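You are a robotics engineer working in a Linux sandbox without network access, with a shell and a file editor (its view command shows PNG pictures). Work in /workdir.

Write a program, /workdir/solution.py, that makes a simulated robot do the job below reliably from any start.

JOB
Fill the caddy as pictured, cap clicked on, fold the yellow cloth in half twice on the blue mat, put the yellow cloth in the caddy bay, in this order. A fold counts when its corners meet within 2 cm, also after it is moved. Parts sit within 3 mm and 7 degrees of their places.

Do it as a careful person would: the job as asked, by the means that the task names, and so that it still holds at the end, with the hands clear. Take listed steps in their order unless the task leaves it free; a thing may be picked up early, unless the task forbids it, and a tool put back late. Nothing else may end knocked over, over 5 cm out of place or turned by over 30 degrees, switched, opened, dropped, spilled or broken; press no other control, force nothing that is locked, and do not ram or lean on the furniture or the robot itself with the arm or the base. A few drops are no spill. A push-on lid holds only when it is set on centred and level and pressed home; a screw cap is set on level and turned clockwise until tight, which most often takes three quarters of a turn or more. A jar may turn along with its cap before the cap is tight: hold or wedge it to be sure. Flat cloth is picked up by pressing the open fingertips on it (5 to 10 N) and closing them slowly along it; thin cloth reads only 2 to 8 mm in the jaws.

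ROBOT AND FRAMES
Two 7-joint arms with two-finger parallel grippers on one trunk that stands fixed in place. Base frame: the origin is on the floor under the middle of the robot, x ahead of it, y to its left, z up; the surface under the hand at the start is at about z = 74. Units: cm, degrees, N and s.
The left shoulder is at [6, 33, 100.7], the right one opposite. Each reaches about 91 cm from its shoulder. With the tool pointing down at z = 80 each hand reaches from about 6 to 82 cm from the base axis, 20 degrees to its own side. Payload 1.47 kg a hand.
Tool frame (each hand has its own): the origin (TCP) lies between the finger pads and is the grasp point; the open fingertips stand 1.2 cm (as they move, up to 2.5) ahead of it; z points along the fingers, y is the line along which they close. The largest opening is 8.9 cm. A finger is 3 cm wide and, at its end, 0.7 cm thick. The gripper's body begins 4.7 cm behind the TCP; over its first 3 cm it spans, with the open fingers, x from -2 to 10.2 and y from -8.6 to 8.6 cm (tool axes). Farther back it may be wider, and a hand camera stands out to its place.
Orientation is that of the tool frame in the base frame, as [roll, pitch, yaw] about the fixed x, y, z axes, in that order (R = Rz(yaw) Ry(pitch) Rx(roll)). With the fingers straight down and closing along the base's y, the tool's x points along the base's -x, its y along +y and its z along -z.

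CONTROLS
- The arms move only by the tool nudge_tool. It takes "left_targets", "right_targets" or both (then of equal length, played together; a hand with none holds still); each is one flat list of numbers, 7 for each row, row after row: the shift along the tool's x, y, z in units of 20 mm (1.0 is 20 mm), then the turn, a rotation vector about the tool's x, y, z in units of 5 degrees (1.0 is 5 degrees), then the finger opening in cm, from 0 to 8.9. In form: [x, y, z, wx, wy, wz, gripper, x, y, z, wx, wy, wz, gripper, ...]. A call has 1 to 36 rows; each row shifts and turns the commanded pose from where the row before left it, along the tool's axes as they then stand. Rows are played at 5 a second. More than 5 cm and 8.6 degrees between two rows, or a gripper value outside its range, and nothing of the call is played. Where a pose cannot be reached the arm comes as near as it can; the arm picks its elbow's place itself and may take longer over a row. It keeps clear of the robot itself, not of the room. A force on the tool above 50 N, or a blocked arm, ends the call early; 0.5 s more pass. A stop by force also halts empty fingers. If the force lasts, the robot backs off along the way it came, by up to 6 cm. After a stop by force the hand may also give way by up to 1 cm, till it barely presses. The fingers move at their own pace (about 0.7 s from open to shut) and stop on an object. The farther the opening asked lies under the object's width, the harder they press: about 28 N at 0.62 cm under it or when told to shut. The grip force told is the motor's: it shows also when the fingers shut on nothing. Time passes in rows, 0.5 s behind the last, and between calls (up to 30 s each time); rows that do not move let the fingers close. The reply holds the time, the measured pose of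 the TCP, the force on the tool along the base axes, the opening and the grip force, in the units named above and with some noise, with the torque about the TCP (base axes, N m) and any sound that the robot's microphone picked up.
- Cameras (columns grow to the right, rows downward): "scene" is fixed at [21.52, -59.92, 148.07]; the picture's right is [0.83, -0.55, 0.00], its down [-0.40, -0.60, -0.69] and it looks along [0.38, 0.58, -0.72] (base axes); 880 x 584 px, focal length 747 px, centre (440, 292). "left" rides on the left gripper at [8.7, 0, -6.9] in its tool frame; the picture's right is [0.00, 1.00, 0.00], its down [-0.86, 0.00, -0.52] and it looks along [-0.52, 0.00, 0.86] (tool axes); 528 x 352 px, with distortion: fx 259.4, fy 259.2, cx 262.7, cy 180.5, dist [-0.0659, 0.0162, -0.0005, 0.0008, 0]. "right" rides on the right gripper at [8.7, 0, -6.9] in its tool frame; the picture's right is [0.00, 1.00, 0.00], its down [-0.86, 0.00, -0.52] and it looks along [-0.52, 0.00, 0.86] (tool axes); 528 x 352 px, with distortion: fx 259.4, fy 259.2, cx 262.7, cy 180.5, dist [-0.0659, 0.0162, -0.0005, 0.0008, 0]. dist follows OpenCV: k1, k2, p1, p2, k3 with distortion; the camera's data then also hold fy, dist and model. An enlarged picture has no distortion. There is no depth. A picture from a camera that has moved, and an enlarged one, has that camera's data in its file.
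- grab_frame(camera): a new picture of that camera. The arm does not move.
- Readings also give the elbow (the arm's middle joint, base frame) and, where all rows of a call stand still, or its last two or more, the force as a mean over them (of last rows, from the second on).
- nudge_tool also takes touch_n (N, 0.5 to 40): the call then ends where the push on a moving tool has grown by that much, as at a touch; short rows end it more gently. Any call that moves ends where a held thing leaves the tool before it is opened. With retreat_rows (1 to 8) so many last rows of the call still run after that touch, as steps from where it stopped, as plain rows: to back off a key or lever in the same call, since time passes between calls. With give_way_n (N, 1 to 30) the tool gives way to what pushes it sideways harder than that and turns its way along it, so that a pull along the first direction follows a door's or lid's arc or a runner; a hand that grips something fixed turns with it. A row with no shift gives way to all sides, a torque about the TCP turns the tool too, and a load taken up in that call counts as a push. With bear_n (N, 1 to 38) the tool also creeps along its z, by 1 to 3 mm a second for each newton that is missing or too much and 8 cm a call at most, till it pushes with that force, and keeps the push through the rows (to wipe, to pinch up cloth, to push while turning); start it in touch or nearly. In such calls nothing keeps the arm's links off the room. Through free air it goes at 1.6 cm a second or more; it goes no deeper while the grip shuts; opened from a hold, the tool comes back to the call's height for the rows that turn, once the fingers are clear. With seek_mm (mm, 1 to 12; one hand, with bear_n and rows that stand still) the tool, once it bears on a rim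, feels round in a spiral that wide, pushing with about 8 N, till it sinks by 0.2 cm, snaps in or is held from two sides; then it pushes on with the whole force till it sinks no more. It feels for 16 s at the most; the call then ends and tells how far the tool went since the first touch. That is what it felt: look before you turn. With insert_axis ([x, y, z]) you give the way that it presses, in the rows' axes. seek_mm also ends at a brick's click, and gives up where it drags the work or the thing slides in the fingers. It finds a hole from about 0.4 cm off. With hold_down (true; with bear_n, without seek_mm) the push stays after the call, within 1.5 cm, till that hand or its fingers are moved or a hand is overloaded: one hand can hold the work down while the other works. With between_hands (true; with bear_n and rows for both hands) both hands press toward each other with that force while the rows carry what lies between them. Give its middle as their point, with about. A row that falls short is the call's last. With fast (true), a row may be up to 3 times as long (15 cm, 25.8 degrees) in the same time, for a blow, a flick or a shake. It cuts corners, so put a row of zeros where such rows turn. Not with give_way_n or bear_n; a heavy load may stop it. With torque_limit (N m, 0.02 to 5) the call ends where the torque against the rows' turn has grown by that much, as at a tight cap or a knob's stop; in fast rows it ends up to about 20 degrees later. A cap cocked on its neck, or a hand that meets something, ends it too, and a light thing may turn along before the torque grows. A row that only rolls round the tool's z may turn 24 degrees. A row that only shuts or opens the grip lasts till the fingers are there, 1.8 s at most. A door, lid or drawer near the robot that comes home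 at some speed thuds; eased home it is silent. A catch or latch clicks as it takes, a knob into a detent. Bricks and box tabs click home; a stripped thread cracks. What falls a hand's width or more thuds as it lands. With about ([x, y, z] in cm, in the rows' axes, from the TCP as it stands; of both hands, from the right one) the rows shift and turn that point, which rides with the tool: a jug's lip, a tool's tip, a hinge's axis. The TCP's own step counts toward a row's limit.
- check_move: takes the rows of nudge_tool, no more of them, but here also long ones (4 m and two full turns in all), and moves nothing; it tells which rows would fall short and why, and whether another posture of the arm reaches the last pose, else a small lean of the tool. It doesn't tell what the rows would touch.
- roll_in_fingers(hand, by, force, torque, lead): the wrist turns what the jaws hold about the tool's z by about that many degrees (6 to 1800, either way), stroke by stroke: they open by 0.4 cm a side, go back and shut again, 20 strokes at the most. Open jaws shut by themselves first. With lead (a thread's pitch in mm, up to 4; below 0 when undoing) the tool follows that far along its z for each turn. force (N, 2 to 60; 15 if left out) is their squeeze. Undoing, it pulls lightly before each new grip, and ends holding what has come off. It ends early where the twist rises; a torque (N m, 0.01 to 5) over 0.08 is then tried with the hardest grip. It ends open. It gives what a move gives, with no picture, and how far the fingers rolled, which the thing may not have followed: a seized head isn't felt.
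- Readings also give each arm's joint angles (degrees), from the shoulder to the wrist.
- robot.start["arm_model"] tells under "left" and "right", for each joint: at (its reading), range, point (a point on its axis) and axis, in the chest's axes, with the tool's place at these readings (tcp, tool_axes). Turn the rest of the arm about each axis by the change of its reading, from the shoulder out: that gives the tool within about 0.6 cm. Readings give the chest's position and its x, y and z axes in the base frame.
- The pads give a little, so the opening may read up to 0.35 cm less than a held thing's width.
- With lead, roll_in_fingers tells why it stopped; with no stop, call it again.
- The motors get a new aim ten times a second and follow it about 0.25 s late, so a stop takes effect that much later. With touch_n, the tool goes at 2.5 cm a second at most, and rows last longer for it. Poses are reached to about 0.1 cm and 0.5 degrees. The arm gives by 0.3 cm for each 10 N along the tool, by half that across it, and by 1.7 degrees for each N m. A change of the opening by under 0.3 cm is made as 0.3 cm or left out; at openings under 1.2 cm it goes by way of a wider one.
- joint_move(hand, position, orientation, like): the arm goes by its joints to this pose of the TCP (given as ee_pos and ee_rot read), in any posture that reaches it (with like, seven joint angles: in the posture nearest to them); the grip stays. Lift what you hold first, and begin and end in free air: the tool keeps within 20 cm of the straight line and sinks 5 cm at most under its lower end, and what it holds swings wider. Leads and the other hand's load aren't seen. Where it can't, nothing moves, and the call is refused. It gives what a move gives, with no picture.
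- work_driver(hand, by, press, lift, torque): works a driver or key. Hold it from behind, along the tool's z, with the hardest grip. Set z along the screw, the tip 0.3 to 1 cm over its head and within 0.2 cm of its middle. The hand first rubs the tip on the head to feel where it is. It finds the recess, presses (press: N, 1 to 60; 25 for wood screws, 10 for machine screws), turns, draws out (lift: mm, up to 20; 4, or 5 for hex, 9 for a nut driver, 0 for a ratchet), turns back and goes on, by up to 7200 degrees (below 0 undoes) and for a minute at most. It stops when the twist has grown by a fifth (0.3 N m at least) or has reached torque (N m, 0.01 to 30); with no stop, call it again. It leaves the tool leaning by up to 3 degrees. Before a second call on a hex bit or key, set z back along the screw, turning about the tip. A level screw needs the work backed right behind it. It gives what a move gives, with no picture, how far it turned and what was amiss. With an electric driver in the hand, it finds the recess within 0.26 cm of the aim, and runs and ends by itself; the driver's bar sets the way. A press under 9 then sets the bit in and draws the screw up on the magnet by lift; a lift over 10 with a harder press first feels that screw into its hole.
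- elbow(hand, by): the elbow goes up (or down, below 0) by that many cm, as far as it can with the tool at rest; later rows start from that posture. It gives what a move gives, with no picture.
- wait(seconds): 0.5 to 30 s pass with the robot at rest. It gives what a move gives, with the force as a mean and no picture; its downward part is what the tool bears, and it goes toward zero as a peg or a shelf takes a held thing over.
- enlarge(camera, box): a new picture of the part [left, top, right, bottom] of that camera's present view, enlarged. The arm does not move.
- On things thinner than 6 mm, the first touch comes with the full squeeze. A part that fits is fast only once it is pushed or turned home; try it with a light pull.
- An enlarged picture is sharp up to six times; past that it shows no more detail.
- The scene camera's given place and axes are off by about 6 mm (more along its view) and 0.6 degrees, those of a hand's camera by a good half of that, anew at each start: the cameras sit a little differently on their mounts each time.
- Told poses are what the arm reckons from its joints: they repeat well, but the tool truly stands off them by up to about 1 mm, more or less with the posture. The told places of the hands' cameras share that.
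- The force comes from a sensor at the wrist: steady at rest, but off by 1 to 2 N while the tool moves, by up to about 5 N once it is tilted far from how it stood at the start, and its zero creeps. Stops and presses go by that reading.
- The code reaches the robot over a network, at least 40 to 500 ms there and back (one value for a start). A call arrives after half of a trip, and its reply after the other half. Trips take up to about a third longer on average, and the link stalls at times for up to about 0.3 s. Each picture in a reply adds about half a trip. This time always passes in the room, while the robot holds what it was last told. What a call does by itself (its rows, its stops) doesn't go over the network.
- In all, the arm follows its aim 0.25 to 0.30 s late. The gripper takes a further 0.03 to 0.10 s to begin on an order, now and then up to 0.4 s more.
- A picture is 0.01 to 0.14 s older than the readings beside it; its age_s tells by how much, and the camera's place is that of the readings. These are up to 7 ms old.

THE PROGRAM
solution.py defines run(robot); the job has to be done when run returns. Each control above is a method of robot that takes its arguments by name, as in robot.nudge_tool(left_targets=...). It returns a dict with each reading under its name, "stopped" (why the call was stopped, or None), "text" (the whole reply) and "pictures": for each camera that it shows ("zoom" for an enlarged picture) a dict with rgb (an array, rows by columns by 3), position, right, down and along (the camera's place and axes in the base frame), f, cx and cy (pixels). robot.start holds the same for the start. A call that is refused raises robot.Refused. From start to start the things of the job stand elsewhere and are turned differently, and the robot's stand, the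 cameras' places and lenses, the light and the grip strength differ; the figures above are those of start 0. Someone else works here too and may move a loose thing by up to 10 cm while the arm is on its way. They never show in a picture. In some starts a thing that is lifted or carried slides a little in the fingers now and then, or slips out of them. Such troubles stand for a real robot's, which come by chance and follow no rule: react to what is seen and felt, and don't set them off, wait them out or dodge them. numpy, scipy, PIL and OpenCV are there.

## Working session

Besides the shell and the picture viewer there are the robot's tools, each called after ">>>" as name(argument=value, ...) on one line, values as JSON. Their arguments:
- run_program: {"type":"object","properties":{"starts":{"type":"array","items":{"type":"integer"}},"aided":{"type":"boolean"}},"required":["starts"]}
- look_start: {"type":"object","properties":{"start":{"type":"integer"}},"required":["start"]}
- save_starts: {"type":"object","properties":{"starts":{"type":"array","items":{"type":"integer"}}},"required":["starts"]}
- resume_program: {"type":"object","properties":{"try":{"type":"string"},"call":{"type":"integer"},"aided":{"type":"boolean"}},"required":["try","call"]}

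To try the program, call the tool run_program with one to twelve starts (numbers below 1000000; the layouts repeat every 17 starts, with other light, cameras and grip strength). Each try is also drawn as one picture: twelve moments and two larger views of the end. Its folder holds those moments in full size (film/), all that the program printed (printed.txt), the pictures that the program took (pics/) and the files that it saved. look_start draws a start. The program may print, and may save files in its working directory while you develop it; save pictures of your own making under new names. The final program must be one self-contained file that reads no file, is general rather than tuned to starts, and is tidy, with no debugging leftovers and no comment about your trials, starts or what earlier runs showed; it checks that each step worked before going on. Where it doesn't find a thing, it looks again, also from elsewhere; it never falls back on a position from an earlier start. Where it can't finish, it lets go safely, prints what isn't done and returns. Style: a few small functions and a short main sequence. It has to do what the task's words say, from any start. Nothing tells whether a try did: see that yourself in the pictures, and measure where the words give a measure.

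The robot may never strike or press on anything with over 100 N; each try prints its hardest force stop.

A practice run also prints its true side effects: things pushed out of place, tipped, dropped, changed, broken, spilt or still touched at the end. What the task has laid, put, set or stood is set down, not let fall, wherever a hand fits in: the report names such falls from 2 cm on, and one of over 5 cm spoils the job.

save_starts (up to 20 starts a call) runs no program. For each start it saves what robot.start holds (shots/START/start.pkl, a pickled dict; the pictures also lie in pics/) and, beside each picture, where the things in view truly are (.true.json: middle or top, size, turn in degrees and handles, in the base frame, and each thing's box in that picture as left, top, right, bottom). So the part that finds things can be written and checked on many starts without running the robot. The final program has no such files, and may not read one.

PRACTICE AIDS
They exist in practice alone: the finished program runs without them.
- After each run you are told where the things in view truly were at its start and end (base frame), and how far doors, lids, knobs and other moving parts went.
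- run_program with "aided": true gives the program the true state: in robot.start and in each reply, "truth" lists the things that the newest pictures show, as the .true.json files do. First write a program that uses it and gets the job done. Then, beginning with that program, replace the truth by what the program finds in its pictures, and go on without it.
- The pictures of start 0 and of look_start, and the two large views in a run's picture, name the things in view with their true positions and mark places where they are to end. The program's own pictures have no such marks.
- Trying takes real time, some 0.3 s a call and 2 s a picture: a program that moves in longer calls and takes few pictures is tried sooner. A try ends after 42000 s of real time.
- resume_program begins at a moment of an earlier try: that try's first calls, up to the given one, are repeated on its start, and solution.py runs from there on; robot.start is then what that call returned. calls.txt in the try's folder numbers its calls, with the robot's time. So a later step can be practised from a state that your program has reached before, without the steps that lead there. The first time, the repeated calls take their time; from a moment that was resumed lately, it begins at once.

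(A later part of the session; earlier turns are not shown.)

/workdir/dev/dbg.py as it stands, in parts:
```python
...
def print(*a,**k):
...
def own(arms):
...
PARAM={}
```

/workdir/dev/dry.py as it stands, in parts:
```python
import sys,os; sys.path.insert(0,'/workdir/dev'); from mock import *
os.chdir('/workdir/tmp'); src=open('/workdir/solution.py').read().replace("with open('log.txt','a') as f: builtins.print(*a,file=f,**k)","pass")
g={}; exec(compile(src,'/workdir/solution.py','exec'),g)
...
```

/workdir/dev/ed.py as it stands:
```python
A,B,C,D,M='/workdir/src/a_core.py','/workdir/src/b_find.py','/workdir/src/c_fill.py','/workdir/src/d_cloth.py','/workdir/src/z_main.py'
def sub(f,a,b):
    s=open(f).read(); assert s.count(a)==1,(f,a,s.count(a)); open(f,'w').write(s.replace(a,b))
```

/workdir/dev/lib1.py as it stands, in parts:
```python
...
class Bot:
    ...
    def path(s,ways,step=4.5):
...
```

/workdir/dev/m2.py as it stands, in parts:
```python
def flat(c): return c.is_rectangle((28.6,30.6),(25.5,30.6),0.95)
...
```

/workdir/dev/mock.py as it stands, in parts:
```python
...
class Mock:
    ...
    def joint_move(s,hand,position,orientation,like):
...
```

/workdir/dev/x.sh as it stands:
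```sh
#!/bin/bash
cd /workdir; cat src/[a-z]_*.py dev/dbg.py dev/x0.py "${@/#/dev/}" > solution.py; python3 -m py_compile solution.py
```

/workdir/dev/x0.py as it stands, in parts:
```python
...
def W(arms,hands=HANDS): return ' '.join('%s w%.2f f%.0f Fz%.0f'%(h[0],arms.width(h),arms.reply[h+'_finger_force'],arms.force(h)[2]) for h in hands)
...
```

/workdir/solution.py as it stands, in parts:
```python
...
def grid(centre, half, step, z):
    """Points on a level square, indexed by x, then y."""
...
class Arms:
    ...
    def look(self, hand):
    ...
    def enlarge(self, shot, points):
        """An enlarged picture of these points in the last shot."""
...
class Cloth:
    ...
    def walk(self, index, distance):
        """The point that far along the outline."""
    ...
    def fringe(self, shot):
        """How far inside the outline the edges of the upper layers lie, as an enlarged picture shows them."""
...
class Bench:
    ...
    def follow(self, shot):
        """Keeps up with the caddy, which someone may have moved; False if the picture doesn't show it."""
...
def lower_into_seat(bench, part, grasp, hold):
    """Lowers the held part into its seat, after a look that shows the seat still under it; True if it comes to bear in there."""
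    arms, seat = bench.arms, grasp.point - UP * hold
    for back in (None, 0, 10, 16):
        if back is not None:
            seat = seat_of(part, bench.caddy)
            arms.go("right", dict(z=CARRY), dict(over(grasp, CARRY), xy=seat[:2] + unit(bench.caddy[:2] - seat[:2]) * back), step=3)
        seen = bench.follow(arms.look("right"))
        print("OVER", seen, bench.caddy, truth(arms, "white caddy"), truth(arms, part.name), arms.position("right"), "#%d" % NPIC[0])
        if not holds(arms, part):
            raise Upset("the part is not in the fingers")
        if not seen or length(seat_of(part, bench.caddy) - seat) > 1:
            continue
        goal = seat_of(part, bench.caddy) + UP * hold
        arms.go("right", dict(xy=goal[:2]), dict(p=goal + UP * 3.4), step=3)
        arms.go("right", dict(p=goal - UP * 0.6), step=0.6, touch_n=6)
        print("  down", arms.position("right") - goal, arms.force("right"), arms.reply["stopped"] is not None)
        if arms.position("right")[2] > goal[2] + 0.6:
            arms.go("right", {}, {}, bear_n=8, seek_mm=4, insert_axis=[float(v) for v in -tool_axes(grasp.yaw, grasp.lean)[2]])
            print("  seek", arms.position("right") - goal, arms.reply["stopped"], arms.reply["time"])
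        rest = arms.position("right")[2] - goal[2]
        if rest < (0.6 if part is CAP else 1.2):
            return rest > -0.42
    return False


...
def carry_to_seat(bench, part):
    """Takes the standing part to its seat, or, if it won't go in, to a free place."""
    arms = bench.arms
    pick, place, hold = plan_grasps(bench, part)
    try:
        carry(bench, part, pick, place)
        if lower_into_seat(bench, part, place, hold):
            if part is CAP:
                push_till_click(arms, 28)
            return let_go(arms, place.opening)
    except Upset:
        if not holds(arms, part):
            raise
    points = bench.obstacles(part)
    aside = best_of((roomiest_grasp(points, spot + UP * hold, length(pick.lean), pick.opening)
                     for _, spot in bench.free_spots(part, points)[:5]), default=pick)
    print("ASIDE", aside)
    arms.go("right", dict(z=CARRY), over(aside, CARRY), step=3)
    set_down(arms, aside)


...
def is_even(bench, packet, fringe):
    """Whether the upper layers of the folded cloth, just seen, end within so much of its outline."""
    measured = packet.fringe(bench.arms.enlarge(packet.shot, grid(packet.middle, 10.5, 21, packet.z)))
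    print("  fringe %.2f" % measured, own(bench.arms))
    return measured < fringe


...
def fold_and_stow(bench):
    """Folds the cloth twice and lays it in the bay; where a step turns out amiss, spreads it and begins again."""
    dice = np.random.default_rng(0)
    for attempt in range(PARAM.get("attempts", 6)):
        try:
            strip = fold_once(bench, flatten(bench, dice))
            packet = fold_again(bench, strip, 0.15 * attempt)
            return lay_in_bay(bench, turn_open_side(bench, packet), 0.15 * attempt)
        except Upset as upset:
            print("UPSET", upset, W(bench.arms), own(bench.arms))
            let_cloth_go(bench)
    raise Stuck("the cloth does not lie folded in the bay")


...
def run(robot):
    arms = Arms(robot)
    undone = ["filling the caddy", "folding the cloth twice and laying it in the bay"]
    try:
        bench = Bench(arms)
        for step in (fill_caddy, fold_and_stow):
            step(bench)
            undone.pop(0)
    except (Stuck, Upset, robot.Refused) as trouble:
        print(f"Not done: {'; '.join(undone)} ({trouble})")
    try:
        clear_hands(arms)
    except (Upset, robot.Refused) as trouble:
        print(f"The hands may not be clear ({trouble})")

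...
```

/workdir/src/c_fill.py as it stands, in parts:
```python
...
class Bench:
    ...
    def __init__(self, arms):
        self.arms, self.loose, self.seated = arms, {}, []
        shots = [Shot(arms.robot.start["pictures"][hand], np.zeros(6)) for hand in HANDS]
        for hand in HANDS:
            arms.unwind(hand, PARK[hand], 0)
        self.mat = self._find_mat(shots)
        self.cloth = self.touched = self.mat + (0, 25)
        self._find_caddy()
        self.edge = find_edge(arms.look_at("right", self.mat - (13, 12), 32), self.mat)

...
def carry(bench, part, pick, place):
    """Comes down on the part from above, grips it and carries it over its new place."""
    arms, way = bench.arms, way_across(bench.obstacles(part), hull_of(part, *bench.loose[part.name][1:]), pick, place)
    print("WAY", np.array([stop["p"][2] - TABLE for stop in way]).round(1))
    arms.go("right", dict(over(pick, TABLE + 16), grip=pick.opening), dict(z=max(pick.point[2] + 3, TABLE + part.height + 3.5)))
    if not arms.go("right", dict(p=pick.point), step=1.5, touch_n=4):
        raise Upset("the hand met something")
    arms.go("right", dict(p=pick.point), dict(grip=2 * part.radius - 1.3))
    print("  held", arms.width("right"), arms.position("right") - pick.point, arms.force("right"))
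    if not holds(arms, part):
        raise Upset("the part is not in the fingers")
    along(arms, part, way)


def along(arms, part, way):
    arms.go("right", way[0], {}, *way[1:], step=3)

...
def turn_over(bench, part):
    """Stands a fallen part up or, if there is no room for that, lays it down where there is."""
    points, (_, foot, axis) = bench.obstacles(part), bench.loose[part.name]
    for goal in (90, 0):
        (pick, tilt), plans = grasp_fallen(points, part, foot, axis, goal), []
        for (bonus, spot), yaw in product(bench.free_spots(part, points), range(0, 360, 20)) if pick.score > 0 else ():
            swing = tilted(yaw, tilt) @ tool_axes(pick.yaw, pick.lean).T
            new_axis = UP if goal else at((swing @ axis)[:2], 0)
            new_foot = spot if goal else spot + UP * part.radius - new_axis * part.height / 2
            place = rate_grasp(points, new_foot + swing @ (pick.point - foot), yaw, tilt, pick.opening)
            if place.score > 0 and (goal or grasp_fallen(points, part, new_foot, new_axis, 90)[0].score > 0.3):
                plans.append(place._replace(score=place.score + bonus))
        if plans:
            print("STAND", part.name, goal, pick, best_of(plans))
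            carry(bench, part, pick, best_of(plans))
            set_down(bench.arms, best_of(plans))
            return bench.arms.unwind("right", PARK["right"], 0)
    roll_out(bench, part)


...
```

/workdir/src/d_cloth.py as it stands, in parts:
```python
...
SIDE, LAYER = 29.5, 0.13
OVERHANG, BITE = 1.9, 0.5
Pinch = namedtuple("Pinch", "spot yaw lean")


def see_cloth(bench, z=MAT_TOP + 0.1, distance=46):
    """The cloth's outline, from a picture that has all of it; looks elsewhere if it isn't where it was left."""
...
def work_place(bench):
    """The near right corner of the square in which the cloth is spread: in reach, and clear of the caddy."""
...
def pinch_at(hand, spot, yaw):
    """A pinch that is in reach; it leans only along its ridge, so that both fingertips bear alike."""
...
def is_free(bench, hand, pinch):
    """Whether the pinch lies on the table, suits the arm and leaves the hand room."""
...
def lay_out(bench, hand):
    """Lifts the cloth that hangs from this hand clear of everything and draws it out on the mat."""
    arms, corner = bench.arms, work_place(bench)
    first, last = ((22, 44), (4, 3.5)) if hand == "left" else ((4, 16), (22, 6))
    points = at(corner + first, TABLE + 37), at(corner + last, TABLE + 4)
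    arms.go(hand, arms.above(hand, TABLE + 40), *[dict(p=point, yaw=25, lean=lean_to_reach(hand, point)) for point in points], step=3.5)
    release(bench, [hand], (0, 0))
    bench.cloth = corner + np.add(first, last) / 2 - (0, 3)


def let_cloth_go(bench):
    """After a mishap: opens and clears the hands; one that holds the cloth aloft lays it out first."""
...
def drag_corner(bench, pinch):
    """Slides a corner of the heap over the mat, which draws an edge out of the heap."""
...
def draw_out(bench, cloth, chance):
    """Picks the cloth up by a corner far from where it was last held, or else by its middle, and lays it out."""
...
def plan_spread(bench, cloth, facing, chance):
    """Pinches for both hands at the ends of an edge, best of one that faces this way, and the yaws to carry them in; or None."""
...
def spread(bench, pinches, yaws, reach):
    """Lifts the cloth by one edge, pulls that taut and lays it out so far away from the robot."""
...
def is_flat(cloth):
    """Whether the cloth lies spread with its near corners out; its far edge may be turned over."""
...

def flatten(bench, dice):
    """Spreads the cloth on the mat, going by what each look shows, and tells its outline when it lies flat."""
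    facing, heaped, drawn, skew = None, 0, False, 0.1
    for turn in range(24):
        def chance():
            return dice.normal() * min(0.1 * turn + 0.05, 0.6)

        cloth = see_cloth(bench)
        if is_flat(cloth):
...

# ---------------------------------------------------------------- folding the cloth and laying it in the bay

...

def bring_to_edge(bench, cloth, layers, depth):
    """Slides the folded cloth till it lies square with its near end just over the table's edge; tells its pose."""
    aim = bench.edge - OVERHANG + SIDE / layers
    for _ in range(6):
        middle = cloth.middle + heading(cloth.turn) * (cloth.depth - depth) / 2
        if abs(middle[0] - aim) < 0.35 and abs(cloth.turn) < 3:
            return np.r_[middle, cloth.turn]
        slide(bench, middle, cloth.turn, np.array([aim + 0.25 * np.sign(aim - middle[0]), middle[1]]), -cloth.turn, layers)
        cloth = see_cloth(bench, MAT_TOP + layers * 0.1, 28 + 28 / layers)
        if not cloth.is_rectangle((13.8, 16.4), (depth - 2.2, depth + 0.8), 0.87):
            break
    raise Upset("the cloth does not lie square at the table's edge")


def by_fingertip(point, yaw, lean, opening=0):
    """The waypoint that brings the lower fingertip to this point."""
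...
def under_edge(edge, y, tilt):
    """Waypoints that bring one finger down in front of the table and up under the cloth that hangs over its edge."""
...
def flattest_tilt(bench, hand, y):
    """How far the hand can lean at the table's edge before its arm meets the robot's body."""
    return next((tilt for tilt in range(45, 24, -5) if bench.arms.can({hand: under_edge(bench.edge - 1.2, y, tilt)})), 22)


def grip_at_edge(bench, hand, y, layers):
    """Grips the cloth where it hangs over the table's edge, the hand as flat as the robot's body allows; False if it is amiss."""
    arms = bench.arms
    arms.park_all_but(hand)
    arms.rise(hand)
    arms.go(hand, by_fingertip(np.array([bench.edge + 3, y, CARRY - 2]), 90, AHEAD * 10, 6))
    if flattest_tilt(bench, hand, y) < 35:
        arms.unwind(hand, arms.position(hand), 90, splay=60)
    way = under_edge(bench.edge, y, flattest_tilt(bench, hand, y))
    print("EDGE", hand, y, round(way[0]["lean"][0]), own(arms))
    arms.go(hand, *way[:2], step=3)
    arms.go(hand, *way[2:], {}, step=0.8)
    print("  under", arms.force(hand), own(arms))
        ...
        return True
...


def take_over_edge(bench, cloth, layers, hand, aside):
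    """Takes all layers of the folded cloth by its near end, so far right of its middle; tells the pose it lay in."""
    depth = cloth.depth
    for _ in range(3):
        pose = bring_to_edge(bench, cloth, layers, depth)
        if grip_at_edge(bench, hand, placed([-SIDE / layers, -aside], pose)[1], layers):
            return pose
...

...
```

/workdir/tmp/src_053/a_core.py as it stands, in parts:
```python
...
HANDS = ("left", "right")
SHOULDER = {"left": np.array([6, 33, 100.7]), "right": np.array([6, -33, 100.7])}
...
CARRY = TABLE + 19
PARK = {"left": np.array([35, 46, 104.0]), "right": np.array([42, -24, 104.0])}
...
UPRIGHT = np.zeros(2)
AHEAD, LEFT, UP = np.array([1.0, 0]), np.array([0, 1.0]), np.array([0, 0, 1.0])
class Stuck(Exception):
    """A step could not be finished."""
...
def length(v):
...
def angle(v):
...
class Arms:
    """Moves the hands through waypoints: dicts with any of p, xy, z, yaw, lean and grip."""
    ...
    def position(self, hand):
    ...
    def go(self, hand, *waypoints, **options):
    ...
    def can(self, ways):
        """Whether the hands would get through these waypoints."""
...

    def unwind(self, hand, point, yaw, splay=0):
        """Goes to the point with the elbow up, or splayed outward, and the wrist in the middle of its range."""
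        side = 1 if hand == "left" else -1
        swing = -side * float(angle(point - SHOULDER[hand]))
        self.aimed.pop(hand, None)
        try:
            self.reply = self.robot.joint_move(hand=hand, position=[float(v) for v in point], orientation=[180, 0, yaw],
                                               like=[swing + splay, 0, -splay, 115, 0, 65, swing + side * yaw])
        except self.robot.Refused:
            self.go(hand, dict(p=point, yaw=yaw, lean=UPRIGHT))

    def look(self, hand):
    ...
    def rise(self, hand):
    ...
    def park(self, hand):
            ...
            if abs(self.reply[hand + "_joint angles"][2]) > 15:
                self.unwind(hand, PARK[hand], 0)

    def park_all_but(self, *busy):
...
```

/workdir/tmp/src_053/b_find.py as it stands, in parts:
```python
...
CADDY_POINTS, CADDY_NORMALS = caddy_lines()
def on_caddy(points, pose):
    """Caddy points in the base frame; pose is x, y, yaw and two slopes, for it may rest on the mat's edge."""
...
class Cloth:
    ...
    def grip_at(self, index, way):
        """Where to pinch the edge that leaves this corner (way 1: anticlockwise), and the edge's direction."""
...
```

View /workdir/tmp/m.png

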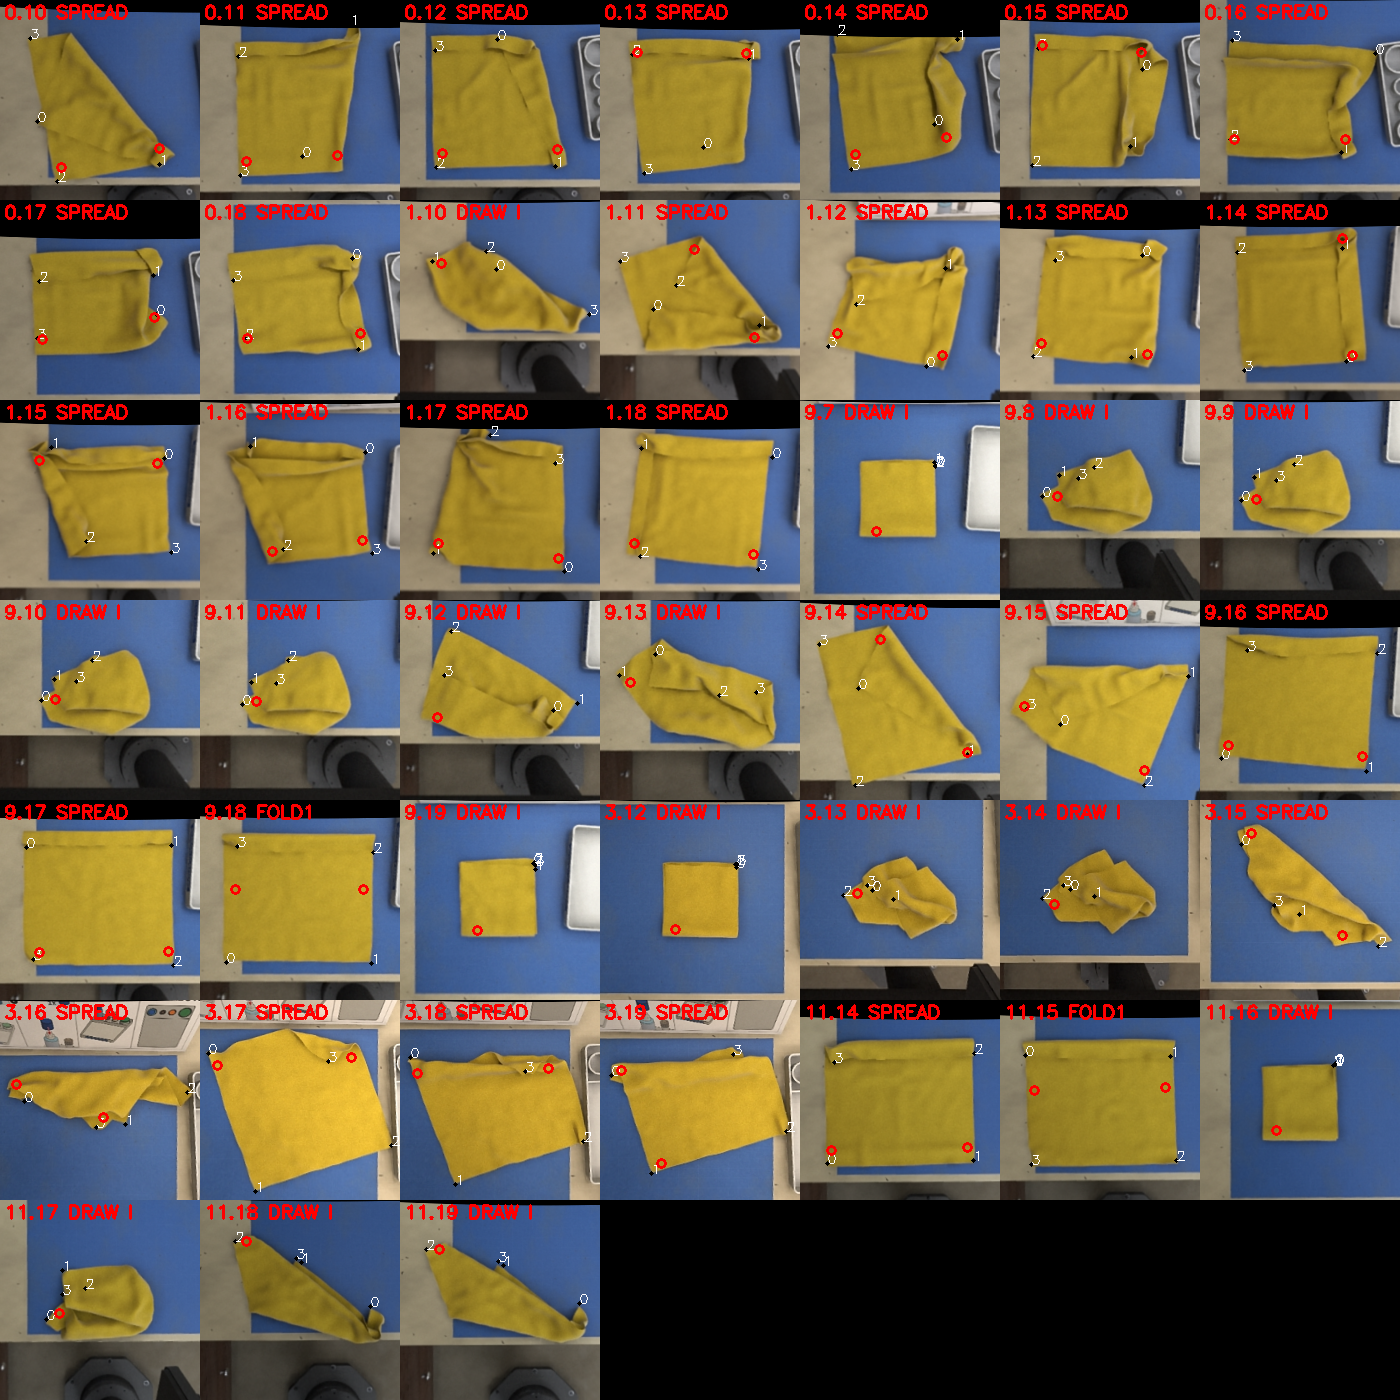

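```bash
cd /workdir && for d in runs/04[4-9]_start* runs/05[0-2]_start*; do [ -f $d/log.txt ] && awk -v d=${d##*/} '/^LAYOUT/{l=$2} /^EDGE/{e=$2" y"int($3)" t"$4; n++} /fringe|^UPSET/{ if(e!=""){ sub(/\|.*\| gap/,"g"); print d, "L"l, e, substr($0,1,70); e=""} }' $d/log.txt; done | grep -E " t(2[0-9]|30) |L16|L5 |L10 " | head -50; cat dev/k1.py; cat runs/053_start*/log.txt | head -40
```

```text
046_start50 L16 left y19 t25   fringe 6.00 g 3.3/4.0
048_start61 L10 right y9 t45   fringe 0.62 g 0.6/1.1
048_start61 L10 right y9 t45   fringe 0.47 g 0.9/1.5
052_start67 L16 left y20 t25 UPSET the second fold is not even l w8.84 f0 Fz0 r w8.87 f0 Fz0 g 3.3/
052_start73 L5 left y9 t40   fringe 0.95 g 1.4/1.7
052_start73 L5 right y9 t45   fringe 0.53 g 1.2/1.5
def run(robot):
    arms=Arms(robot); edge=39.7
    for h in HANDS: arms.unwind(h,PARK[h],0)
    def best(hand,y):
        return [t for t in range(50,24,-5) if arms.can({hand: under_edge(edge-1.2,y,t)})]
    hand='left'
    for y in (20,16):
        for by in (0,-6,-12,-20,8):
            arms.unwind(hand,PARK[hand],0)
            arms.go(hand, by_fingertip(np.array([edge + 3, y, CARRY - 2]), 90, AHEAD * 10, 6))
            if by: arms.reply=robot.elbow(hand=hand,by=by)
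            print(y,by,arms.reply[hand+'_elbow'],arms.reply[hand+'_joint angles'],best(hand,y))
    for j3 in (-60,-30,30,60):
        w=by_fingertip(np.array([edge + 3, 20, CARRY - 2]), 90, AHEAD * 10, 6)
        try:
            arms.reply=robot.joint_move(hand=hand,position=[float(v) for v in w['p']],orientation=[float(v) for v in Rotation.from_matrix(tool_axes(90,AHEAD*10)).as_euler('xyz',degrees=True)],like=[20-j3,10,j3,115,0,65,110])
            print('j3',j3,arms.reply[hand+'_elbow'],arms.reply[hand+'_joint angles'],best(hand,20))
        except robot.Refused as e: print('j3',j3,'refused')
20 0 [1.01, 24.79, 128.89] [-33.7, -23.7, 51.0, 140.0, 21.1, 47.3, 93.2] [25]
20 -6 [-0.51, 14.0, 122.7] [-57.2, -45.5, 67.5, 137.0, 47.3, 61.6, 73.4] [25]
20 -12 [0.11, 8.59, 116.7] [-65.2, -60.6, 68.9, 135.5, 59.4, 73.2, 65.3] [25]
20 -20 [2.18, 4.8, 109.5] [-72.5, -76.6, 67.0, 134.1, 69.2, 87.9, 59.2] []
20 8 [2.99, 32.1, 130.29] [6.3, -15.5, 13.0, 141.0, 0.1, 44.4, 108.9] [25]
16 0 [1.49, 24.51, 128.89] [-34.8, -22.3, 57.3, 137.2, 20.2, 47.4, 99.2] [30, 25]
16 -6 [-0.98, 14.73, 123.1] [-54.6, -43.7, 70.6, 134.7, 45.8, 60.0, 80.1] [30, 25]
16 -12 [-1.01, 9.39, 117.51] [-61.9, -58.5, 71.1, 132.9, 57.8, 71.5, 72.1] [30, 25]
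16 -20 [0.81, 4.9, 108.91] [-69.7, -77.6, 68.0, 131.5, 70.0, 88.6, 64.8] [25]
16 8 [3.9, 30.82, 130.31] [-0.6, -13.3, 25.1, 138.0, 1.6, 45.0, 113.1] [30, 25]
j3 -60 [7.09, 41.9, 129.07] [70.9, -22.6, -48.4, 139.5, -27.8, 49.7, 130.6] [40, 35, 30, 25]
j3 -30 [3.88, 34.52, 130.4] [24.9, -15.0, -5.3, 140.6, -6.3, 45.1, 113.8] [30, 25]
j3 30 [3.5, 33.4, 130.41] [15.9, -15.0, 3.7, 140.7, -3.4, 44.9, 111.7] [25]
j3 60 [1.99, 29.1, 129.91] [-13.8, -17.9, 32.4, 140.8, 9.2, 45.0, 101.9] [25]
```

View /workdir/runs/054_start16/film.png

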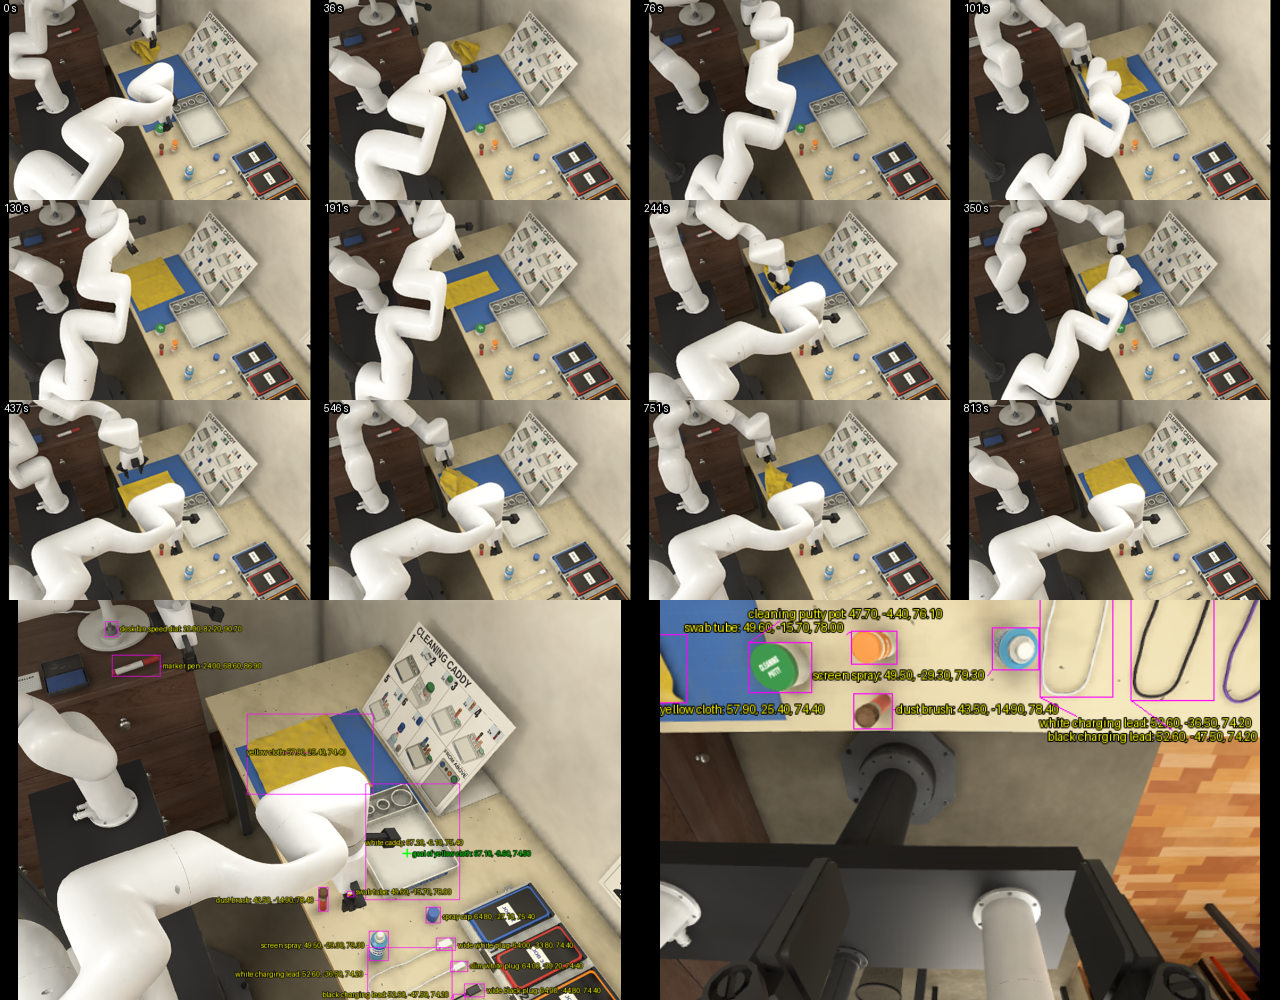

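```bash
cd /workdir && cat > dev/k2.py <<'E'
def run(robot):
    arms=Arms(robot); edge=39.7; hand='left'
    x=robot.start['left_ee_pos'][0]
    for h in HANDS: arms.unwind(h,PARK[h],0)
    def best(y): return next((t for t in (45,42,40,37,35,32,30,27,25) if arms.can({hand: under_edge(edge-1.2,y,t)})),22)
    for y in (20,16,14,12):
        for splay in (None,0,25,45):
            arms.unwind(hand,PARK[hand],0)
            arms.go(hand, by_fingertip(np.array([edge + 3, y, CARRY - 2]), 90, AHEAD * 10, 6))
            if splay is not None: arms.unwind(hand, arms.position(hand), 90, splay=splay)
            j=arms.reply[hand+'_joint angles'][2]; t=best(y); way=under_edge(edge,y,t)
            try:
                arms.go(hand,*way[:2],step=3); s=(arms.reply[hand+'_elbow'],arms.reply[hand+'_joint angles'],(arms.position(hand)-way[1]['p']).round(2))
                arms.go(hand,*way[2:4],*way[3::-1],step=1.5)
            except Upset as u: s=(str(u)[:80],arms.reply[hand+'_elbow'],arms.reply[hand+'_joint angles'],arms.position(hand))
            print(y,splay,'j3',j,'tilt',t,*s)
            arms.rise(hand)
E
dev/x.sh k2.py; grep -A6 -E "^EDGE" runs/052_start67/log.txt | cut -c1-200
```

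```text
EDGE left 20.08396376067862 25 |67.2,14.3,0.5 38.2,14.6,-0.1 37.9,14.7,-1.0 67.2,14.8,0.3| gap 29.3/29.3
  under [-0.7  0.1  0.5] |66.3,14.0,0.5 37.7,16.0,3.3 37.4,15.5,2.2 66.5,14.7,0.3| gap 29.1/29.2
  gripped l w0.36 f28 Fz3 |65.7,13.9,0.4 38.5,16.8,4.6 38.2,15.8,3.5 66.1,14.7,0.3| gap 27.9/28.1
  freed l w0.36 f28 Fz0 |65.7,13.9,0.4 40.7,16.9,7.6 40.1,15.9,6.4 66.1,14.7,0.2| gap 26.0/26.8
  placed l w0.36 f28 Fz1 [ 65.4   19.91  78.52  89.5  -15.8    0.14] |65.8,13.9,0.6 65.3,16.8,5.9 64.9,15.8,5.3 66.2,14.7,0.3| gap 2.9/6.1
PAT Grasp(score=0.7992356134888743, point=array([64.52, 16.78, 77.37]), yaw=20.000000000000007, lean=array([28.19, 10.26]), opening=0) |65.8,13.9,0.5 68.3,15.9,2.9 67.3,14.6,2.2 66.2,14.7,0.2| gap 3.2
  patted |65.8,13.9,0.5 68.4,15.9,2.7 67.3,14.6,2.1 66.2,14.7,0.2| gap 3.3/3.9
```

>>> run_program(starts=[16], aided=true)

```text
start 16: the program ran to its end; ended at 285 s after 183 calls; force stops 0; side effects: none; picture: runs/055_start16/film.png
truly, at the start (base frame, cm): white caddy middle [67.2, -6.1, 75.4], turned -1.0 degrees; screen spray middle [49.5, -29.3, 79.3], turned -112.0 degrees; dust brush middle [43.5, -14.9, 78.4], turned -113.0 degrees; swab tube middle [49.6, -15.7, 78.0], turned 63.0 degrees; cleaning putty pot middle [47.7, -4.4, 76.1], turned -67.0 degrees; spray cap middle [64.8, -27.1, 75.4], turned 135.0 degrees; yellow cloth middle [61.5, 50.0, 75.7], its own corners [[63.6, 56.7, 74.1], [58.1, 50.5, 74.1], [56.8, 38.8, 74.3], [72.3, 53.2, 74.1]], 26% lying open; blue mat top [60.2, 18.5, 74.1], turned -90.0 degrees; caddy bay top [67.1, -9.6, 74.5], turned -1.0 degrees; white charging lead middle [52.6, -36.5, 74.2]; caddy leaflet middle [89.8, 16.5, 87.3], turned -90.0 degrees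; wide white plug middle [64.0, -33.8, 74.4], turned -90.0 degrees; slim white plug middle [64.0, -39.2, 74.4], turned -90.0 degrees; black charging lead middle [52.6, -47.5, 74.2]
truly, at the end (base frame, cm): white caddy middle [67.2, -6.1, 75.4], turned -1.0 degrees; screen spray middle [49.5, -29.3, 79.3], turned -112.0 degrees; dust brush middle [43.5, -14.9, 78.4], turned -113.0 degrees; swab tube middle [49.6, -15.7, 78.0], turned 63.0 degrees; cleaning putty pot middle [47.7, -4.4, 76.1], turned -67.0 degrees; spray cap middle [64.8, -27.1, 75.4], turned 135.0 degrees; yellow cloth middle [61.5, 50.0, 75.7], its own corners [[63.6, 56.7, 74.1], [58.1, 50.5, 74.1], [56.8, 38.8, 74.3], [72.3, 53.2, 74.1]], 26% lying open; blue mat top [60.2, 18.5, 74.1], turned -90.0 degrees; caddy bay top [67.1, -9.6, 74.5], turned -1.0 degrees; white charging lead middle [52.6, -36.5, 74.2]; wide white plug middle [64.0, -33.8, 74.4], turned -90.0 degrees; black charging lead middle [52.6, -47.5, 74.2]; slim white plug middle [64.0, -39.2, 74.4], turned -90.0 degrees; wide black plug middle [64.0, -44.8, 74.4], turned -90.0 degrees
truly, parts that move: desk fan speed dial turns from 0 (shut) to 120 (open) degrees: 0 at the start, 0 to 0 on the way, 0 at the end
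```

```bash
cd /workdir; cat runs/055_start16/log.txt
```

```text
20 None j3 51.0 tilt 27 [9.12, 16.59, 125.41] [-82.9, -30.0, 105.8, 166.9, -36.7, -25.5, 158.8] [-0.03 -0.06  0.01]
20 0 j3 1.2 tilt 27 [9.2, 16.7, 125.4] [-83.6, -29.7, 106.4, 167.1, -35.7, -25.7, 157.6] [ 0.02 -0.03  0.01]
20 25 j3 -15.9 tilt 42 stopped in row 8 (left hand): the arm was blocked (forearm on something outside) [14.1, 61.49, 97.5] [95.7, -97.6, -82.5, 175.5, -123.6, 96.7, 175.5] [37.35 19.75 84.86]
20 45 j3 -40.5 tilt 42 stopped in row 8 (left hand): the arm was blocked (forearm on something outside) [13.99, 61.5, 97.71] [95.6, -97.4, -81.9, 175.1, -122.3, 96.4, 174.9] [37.43 19.95 84.84]
16 None j3 56.8 tilt 30 [6.19, 15.41, 124.68] [-74.3, -31.9, 109.1, 166.4, -24.6, -23.5, 158.6] [0.11 0.12 0.07]
16 0 j3 4.3 tilt 30 [5.87, 15.09, 124.49] [-73.6, -32.7, 108.2, 166.2, -27.1, -23.4, 161.3] [-0.06  0.01 -0.01]
16 25 j3 -14.3 tilt 30 [5.39, 14.11, 123.7] [-72.7, -35.6, 105.2, 165.3, -35.9, -24.9, 169.5] [-0.14  0.02 -0.02]
16 45 j3 -40.9 tilt 30 [6.1, 15.3, 124.6] [-74.3, -31.9, 110.2, 166.4, -22.2, -23.3, 157.9] [ 0.11 -0.02 -0.01]
14 None j3 60.5 tilt 32 [4.5, 14.61, 124.01] [-69.9, -33.6, 111.7, 165.6, -17.3, -22.2, 158.6] [ 0.01  0.   -0.03]
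14 0 j3 1.5 tilt 32 [3.51, 13.4, 123.0] [-68.0, -37.8, 106.4, 164.5, -31.7, -23.6, 172.2] [-0.09  0.    0.01]
14 25 j3 -13.7 tilt 32 [3.49, 12.99, 122.59] [-68.3, -38.7, 106.7, 164.3, -31.8, -24.2, 172.5] [ 0.04  0.04 -0.09]
14 45 j3 -41.8 tilt 32 [4.49, 14.82, 124.2] [-70.1, -32.6, 114.2, 166.0, -10.5, -21.6, 153.9] [-0.1   0.05 -0.07]
12 None j3 64.8 tilt 35 [-9.99, 10.88, 112.5] [-44.0, -62.0, 114.9, 151.1, 116.5, 20.3, 62.8] [ 0.07 -0.04 -0.06]
12 0 j3 2.9 tilt 35 [0.8, 12.19, 121.42] [-62.5, -42.1, 107.4, 163.6, -28.2, -23.0, 176.6] [-0.04  0.04  0.02]
12 25 j3 -15.6 tilt 35 [0.88, 12.3, 121.5] [-62.6, -41.9, 107.2, 163.7, -28.6, -22.9, 176.3] [-0.07  0.11  0.01]
12 45 j3 -40.7 tilt 37 [0.99, 12.7, 121.9] [-63.1, -39.4, 115.3, 165.6, -6.1, -23.4, 160.1] [-0.02  0.03 -0.03]
```

```bash
cd /workdir && python3 - <<'E'
import glob,re,numpy as np
def C(l): return np.array([[float(v) for v in t.split(',')] for t in l.split('|')[1].split()])
rows=[]
for f in sorted(glob.glob('runs/04[4-9]*/log.txt')+glob.glob('runs/05[0-4]*/log.txt')):
    L=open(f).read().split('\n')
    for i,l in enumerate(L):
        if l.startswith('EDGE') and '|' in l:
            c=C(l); 
            if np.ptp(c[:,0])<20: continue
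            far=c[:,0]>c[:,0].mean(); seg=L[i+1:i+14]
            g=[x for x in seg if x.startswith('  gripped')]; p=[x for x in seg if x.startswith('  patted')]
            if not g or not p: continue
            cg,cp=C(g[0]),C(p[0])
            rows.append((int(l.split()[3]),l.split()[1],f[5:16],(cg-c)[far,0].mean(),cg[~far,2].mean(),cp[~far,0].mean()-cp[far,0].mean(),cp[~far,1].mean()-cp[far,1].mean()))
for r in sorted(rows): print('%d %-5s %s far shift %.1f  near z %.1f  over x %.1f y %.1f'%r)
E
```

```text
25 left  052_start67 far shift -1.3  near z 4.0  over x 1.8 y 0.9
35 left  052_start66 far shift 0.0  near z 2.1  over x 0.1 y 0.1
35 right 052_start71 far shift 0.0  near z 2.0  over x -0.4 y 0.0
35 right 054_start3/ far shift 0.0  near z 1.8  over x -0.1 y 0.1
35 right 054_start3/ far shift 0.0  near z 2.4  over x -0.3 y -0.2
35 right 054_start9/ far shift -0.1  near z 1.7  over x -0.4 y -0.2
35 right 054_start9/ far shift 0.0  near z 2.4  over x 0.2 y 0.1
40 left  052_start73 far shift 0.0  near z 1.4  over x -0.3 y -0.4
40 left  054_start5/ far shift 0.0  near z 1.9  over x -0.2 y -0.1
40 right 052_start69 far shift 0.0  near z 1.9  over x 0.3 y 0.5
40 right 054_start1/ far shift 0.0  near z 1.8  over x -0.1 y 0.1
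45 left  052_start70 far shift 0.0  near z 1.6  over x -0.5 y -0.4
45 left  052_start72 far shift 0.0  near z 1.5  over x -0.2 y 0.0
45 left  052_start74 far shift 0.0  near z 1.5  over x -0.3 y 0.1
45 left  052_start76 far shift 0.0  near z 1.5  over x -0.6 y 0.2
45 left  052_start79 far shift 0.0  near z 1.5  over x -0.7 y -0.1
45 left  054_start11 far shift 0.0  near z 1.4  over x -0.2 y 0.1
45 left  054_start11 far shift 0.0  near z 1.8  over x -0.3 y -0.8
45 left  054_start13 far shift 0.0  near z 1.8  over x -0.8 y -0.3
45 left  054_start14 far shift 0.0  near z 1.5  over x -0.1 y 0.0
45 left  054_start14 far shift 0.0  near z 2.0  over x 0.0 y -0.3
45 left  054_start2/ far shift 0.0  near z 2.0  over x -0.2 y -0.1
45 left  054_start4/ far shift 0.0  near z 1.6  over x -0.2 y 0.3
45 left  054_start4/ far shift 0.0  near z 1.8  over x 0.5 y 0.1
45 left  054_start8/ far shift 0.0  near z 1.9  over x -0.1 y 0.1
45 left  054_start8/ far shift 0.0  near z 2.0  over x -0.3 y 0.2
45 right 052_start68 far shift 0.0  near z 1.7  over x 0.1 y -0.2
45 right 052_start75 far shift 0.0  near z 1.4  over x -0.4 y 0.0
45 right 052_start75 far shift 0.0  near z 1.6  over x -0.5 y -0.5
45 right 054_start0/ far shift 0.0  near z 2.0  over x 0.3 y 0.1
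```

```bash
cd /workdir && grep -B8 "first fold" runs/054_start14/log.txt | cut -c1-230; python3 - <<'E'
import sys; sys.path.insert(0,'dev')
from ed import *
sub(A,'''    def unwind(self, hand, point, yaw, splay=0):
        """Goes to the point with the elbow up, or splayed outward, and the wrist in the middle of its range."""
        side = 1 if hand == "left" else -1
        swing = -side * float(angle(point - SHOULDER[hand]))
        self.aimed.pop(hand, None)
        try:
            self.reply = self.robot.joint_move(hand=hand, position=[float(v) for v in point], orientation=[180, 0, yaw],
                                               like=[swing + splay, 0, -splay, 115, 0, 65, swing + side * yaw])
        except self.robot.Refused:
            self.go(hand, dict(p=point, yaw=yaw, lean=UPRIGHT))
''','''    def unwind(self, hand):
        """Goes to the hand's parking place with the elbow up and the wrist in the middle of its range."""
        swing = float(angle(PARK[hand] - SHOULDER[hand])) * (-1 if hand == "left" else 1)
        self.aimed.pop(hand, None)
        try:
            self.reply = self.robot.joint_move(hand=hand, position=PARK[hand].tolist(), orientation=[180, 0, 0],
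                                               like=[swing, 0, 0, 115, 0, 65, swing])
        except self.robot.Refused:
            self.go(hand, dict(p=PARK[hand], yaw=0, lean=UPRIGHT))
''')
sub(A,'self.unwind(hand, PARK[hand], 0)','self.unwind(hand)')
sub(C,'arms.unwind(hand, PARK[hand], 0)','arms.unwind(hand)')
sub(C,'bench.arms.unwind("right", PARK["right"], 0)','bench.arms.unwind("right")')
sub(C,'    arms.unwind("right", PARK["right"], 0)','    arms.unwind("right")')
sub(C,'''    along(arms, part, way)


def along(arms, part, way):
''','')
sub(D,'''    if flattest_tilt(bench, hand, y) < 35:
        arms.unwind(hand, arms.position(hand), 90, splay=60)
''','')
sub(D,'for tilt in range(45, 24, -5) if bench','for tilt in (45, 40, 37, 35, 33, 31, 28, 25) if bench')
sub(D,'((22, 44), (4, 3.5))','((23, 44), (9, 4))')
sub(D,'''def bring_to_edge(bench, cloth, layers, depth):
    """Slides the folded cloth till it lies square with its near end just over the table's edge; tells its pose."""''','''def bring_to_edge(bench, cloth, layers, depth, y):
    """Slides the folded cloth till it lies square at this y with its near end just over the table's edge; tells its pose."""''')
sub(D,'np.sign(aim - middle[0]), middle[1]])','np.sign(aim - middle[0]), y])')
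sub(D,'''    depth = cloth.depth
    for _ in range(3):
        pose = bring_to_edge(bench, cloth, layers, depth)
''','''    depth, y = cloth.depth, cloth.middle[1]
    if hand == "left":
        y = min(y, max(on_caddy(CADDY_POINTS, bench.caddy)[:, 1].max() + SIDE / 4 + 0.8, CLEAR_OF_BODY))
    for _ in range(3):
        pose = bring_to_edge(bench, cloth, layers, depth, y)
''')
sub(D,'OVERHANG, BITE = 1.9, 0.5\n','OVERHANG, BITE = 1.9, 0.5\nCLEAR_OF_BODY = 12\n')
s=open(D).read()
a=s.index('def flatten('); b=s.index('# ---------------------------------------------------------------- folding the cloth and laying')
s=s[:a]+'''def corner_to_drag(bench, cloth):
    """Where to press on the near right corner of a loose heap that lies well to the left, or None."""
    spot, along = cloth.grip_at(cloth.corner(-135), 1)
    pinch = pinch_at("left", spot - 0.6 * along, angle(along))
    if cloth.area < 240 and cloth.fullness < 0.8 and spot[1] > work_place(bench)[1] + 13 and is_free(bench, "left", pinch):
        return pinch


def best_facing(cloth):
    """Which way the edge faces that is best lifted next: the near one, unless the cloth is turned over along two sides or one."""
    if cloth.area > 480 and max(cloth.width, cloth.depth) < 28.6:
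        return -90
    return 90 if cloth.width < cloth.depth - 2 else 180


def open_further(bench, cloth, last, stale, chance):
    """Makes the move that should open the cloth most, given the last one; tells which it was."""
    corner = corner_to_drag(bench, cloth)
    if corner and last is not draw_out:
        drag_corner(bench, corner)
        return drag_corner
    packed = cloth.area < 480 and cloth.fullness > 0.9
    hung_short = last is draw_out and length(cloth.ring - bench.touched).max() < 26
    facing = -60 if last in (drag_corner, draw_out) else best_facing(cloth)
    print("  extent %.1f" % length(cloth.ring - bench.touched).max())
    bench.arms.park_all_but("right")
    plan = None if stale or packed or hung_short else plan_spread(bench, cloth, facing, chance)
    if plan:
        spread(bench, *plan, 24.5 if cloth.area > 600 else 26.5)
        return spread
    draw_out(bench, cloth, chance)
    return draw_out


def flatten(bench, dice):
    """Spreads the cloth on the mat, going by what each look shows, and tells its outline when it lies flat."""
    last, in_vain, skew = None, 0, 0.1
    for turn in range(40):
        cloth = see_cloth(bench)
        if is_flat(cloth):
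            print("  skew %.2f" % cloth.skew())
            if cloth.skew() < skew:
                return cloth
            skew += 0.6
        ROUNDS[0] += 1
        if ROUNDS[0] > PARAM.get("rounds", 99): raise Stuck("too many rounds")
        in_vain = in_vain * (last is spread) + (1.5 if cloth.area < 480 else 1) if cloth.area < 690 else 0
        try:
            last = open_further(bench, cloth, last, in_vain > 4.4, lambda: dice.normal() * min(0.1 * turn + 0.05, 0.5))
        except Upset as upset:
            print("UPSET", upset, W(bench.arms), own(bench.arms))
            let_cloth_go(bench)
    raise Stuck("the cloth could not be spread")


'''+s[b:]
open(D,'w').write(s)
E
grep -n "unwind" src/*.py dev/dry.py
```

```text
  pinched l w0.23 f28 Fz0 r w0.23 f28 Fz-1 |60.3,-1.6,0.2 74.0,2.3,0.4 74.2,20.4,1.0 60.1,27.2,0.2| gap 28.8/28.8
  taut 26.26 |53.6,-3.2,27.0 55.2,-2.1,3.5 53.9,25.1,3.7 53.4,26.5,27.1| gap 29.7/37.1
  SEE [67.71 11.45] area 755 w 29.21 d 26.52 full 0.975 turn 0.8 |78.4,-2.9,0.9 54.8,-3.2,0.3 54.5,25.7,0.8 77.9,26.0,0.8| gap 37.3/37.3 362.7 18:55 #19
  skew -0.13
FOLD1 {'left': Pinch(spot=array([69.19, 24.29]), yaw=91.0671862659545, lean=array([0., 0.])), 'right': Pinch(spot=array([69.47, -1.28]), yaw=90.4188953699404, lean=array([-0.11, 15.  ]))}
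  pinched l w0.29 f5 Fz-0 r w0.29 f4 Fz-0 |77.0,-3.1,0.9 56.7,-3.1,0.3 56.5,25.8,0.9 76.4,25.8,0.8| gap 35.4/35.4
  hangs |51.5,-2.9,1.7 52.7,-1.2,1.3 80.7,0.3,3.7 80.4,-2.8,2.7| gap 29.4/29.4
  SEE [65.54  9.97] area 414 w 14.39 d 30.78 full 0.935 turn 0.1 |50.8,2.9,0.5 51.9,5.0,0.2 80.2,5.4,0.2 80.2,2.8,0.4| gap 29.5/29.5 404.0 19:00 #20
UPSET the first fold is not even l w8.88 f0 Fz-0 r w8.88 f0 Fz-1 |50.8,2.9,0.5 51.9,5.0,0.2 80.2,5.4,0.2 80.2,2.8,0.4| gap 29.5/29.5
src/a_core.py:253:    def unwind(self, hand):
src/a_core.py:298:                self.unwind(hand)
src/c_fill.py:17:            arms.unwind(hand)
src/c_fill.py:295:            return bench.arms.unwind("right")
src/c_fill.py:407:    arms.unwind("right")
dev/dry.py:27:    for h in g['HANDS']: arms.unwind(h,g['PARK'][h],0)
```

```bash
cd /workdir && python3 - <<'E'
import sys; sys.path.insert(0,'dev')
from ed import *
sub(D,'''        in_vain = in_vain * (last is spread) + (1.5 if cloth.area < 480 else 1) if cloth.area < 690 else 0
''','''        in_vain = in_vain * (last in (spread, None)) + (1.5 if cloth.area < 480 else 1) if cloth.area < 690 else 0
''')
sub(D,'''            let_cloth_go(bench)
    raise Stuck("the cloth could not be spread")''','''            let_cloth_go(bench)
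            last = None
    raise Stuck("the cloth could not be spread")''')
sub(M,'except (Stuck, Upset, robot.Refused) as trouble:','except Exception as trouble:')
E
sed -i "s/arms.unwind(h,g\['PARK'\]\[h\],0)/arms.unwind(h)/" dev/dry.py
cat > dev/final.py <<'E'
import re,glob,py_compile
s=''.join(open(f).read() for f in sorted(glob.glob('/workdir/src/[a-z]_*.py')))
def sub(a,b,n=1):
    global s
    assert s.count(a)==n,(a,s.count(a)); s=s.replace(a,b)
s=''.join(l for l in s.splitlines(True) if not re.match(r'\s*(print\("|ROUNDS\[|if ROUNDS)',l))
sub('''    measured = packet.fringe(bench.arms.enlarge(packet.shot, grid(packet.middle, 10.5, 21, packet.z)))
    return measured < fringe''','''    return packet.fringe(bench.arms.enlarge(packet.shot, grid(packet.middle, 10.5, 21, packet.z))) < fringe''')
sub('PARAM.get("attempts", 6)','6')
sub('except Upset as upset:','except Upset:',3)
sub('''    seen = bench.follow(arms.look("right"))
    way, inward''','''    bench.follow(arms.look("right"))
    way, inward''')
assert not re.search(r'PARAM|ROUNDS|NPIC|truth|own\(arms|W\(|time\.',s)
open('/workdir/solution.py','w').write(s); py_compile.compile('/workdir/solution.py',doraise=True)
print(len(s.splitlines()),'lines; prints:',re.findall(r'print\(.*',s),'longest',max(map(len,s.splitlines())))
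E
python3 dev/final.py && python3 - <<'E'
import ast,builtins,re
s=open('/workdir/solution.py').read(); t=ast.parse(s)
names=[n.id for n in ast.walk(t) if isinstance(n,ast.Name) and isinstance(n.ctx,ast.Load)]+[n.attr for n in ast.walk(t) if isinstance(n,ast.Attribute)]
stored={n.id for n in ast.walk(t) if isinstance(n,ast.Name) and isinstance(n.ctx,ast.Store)}|{n.name for n in ast.walk(t) if isinstance(n,(ast.FunctionDef,ast.ClassDef))}|{a.arg for n in ast.walk(t) if isinstance(n,ast.arguments) for a in n.args+n.kwonlyargs+[x for x in(n.vararg,n.kwarg) if x]}|{(a.asname or a.name) for n in ast.walk(t) if isinstance(n,(ast.Import,ast.ImportFrom)) for a in n.names}|{n.name for n in ast.walk(t) if isinstance(n,ast.ExceptHandler)}
print('undefined',{n.id for n in ast.walk(t) if isinstance(n,ast.Name) and isinstance(n.ctx,ast.Load)}-stored-set(dir(builtins)))
print('unused',[x for x in stored if x not in names])
for f in ast.walk(t):
    if isinstance(f,ast.FunctionDef):
        L={n.id for n in ast.walk(f) if isinstance(n,ast.Name) and isinstance(n.ctx,ast.Load)}
        u=({n.id for n in ast.walk(f) if isinstance(n,ast.Name) and isinstance(n.ctx,ast.Store)}|{a.arg for a in f.args.args})-L-{'_','self'}
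        if u: print(f.name,u)
print([ (i+1,len(l)) for i,l in enumerate(s.splitlines()) if len(l)>135])
E
```

```text
Traceback (most recent call last):
  File "/workdir/dev/final.py", line 14, in <module>
    assert not re.search(r'PARAM|ROUNDS|NPIC|truth|own\(arms|W\(|time\.',s)
           ^^^^^^^^^^^^^^^^^^^^^^^^^^^^^^^^^^^^^^^^^^^^^^^^^^^^^^^^^^^^^^^^
AssertionError
```

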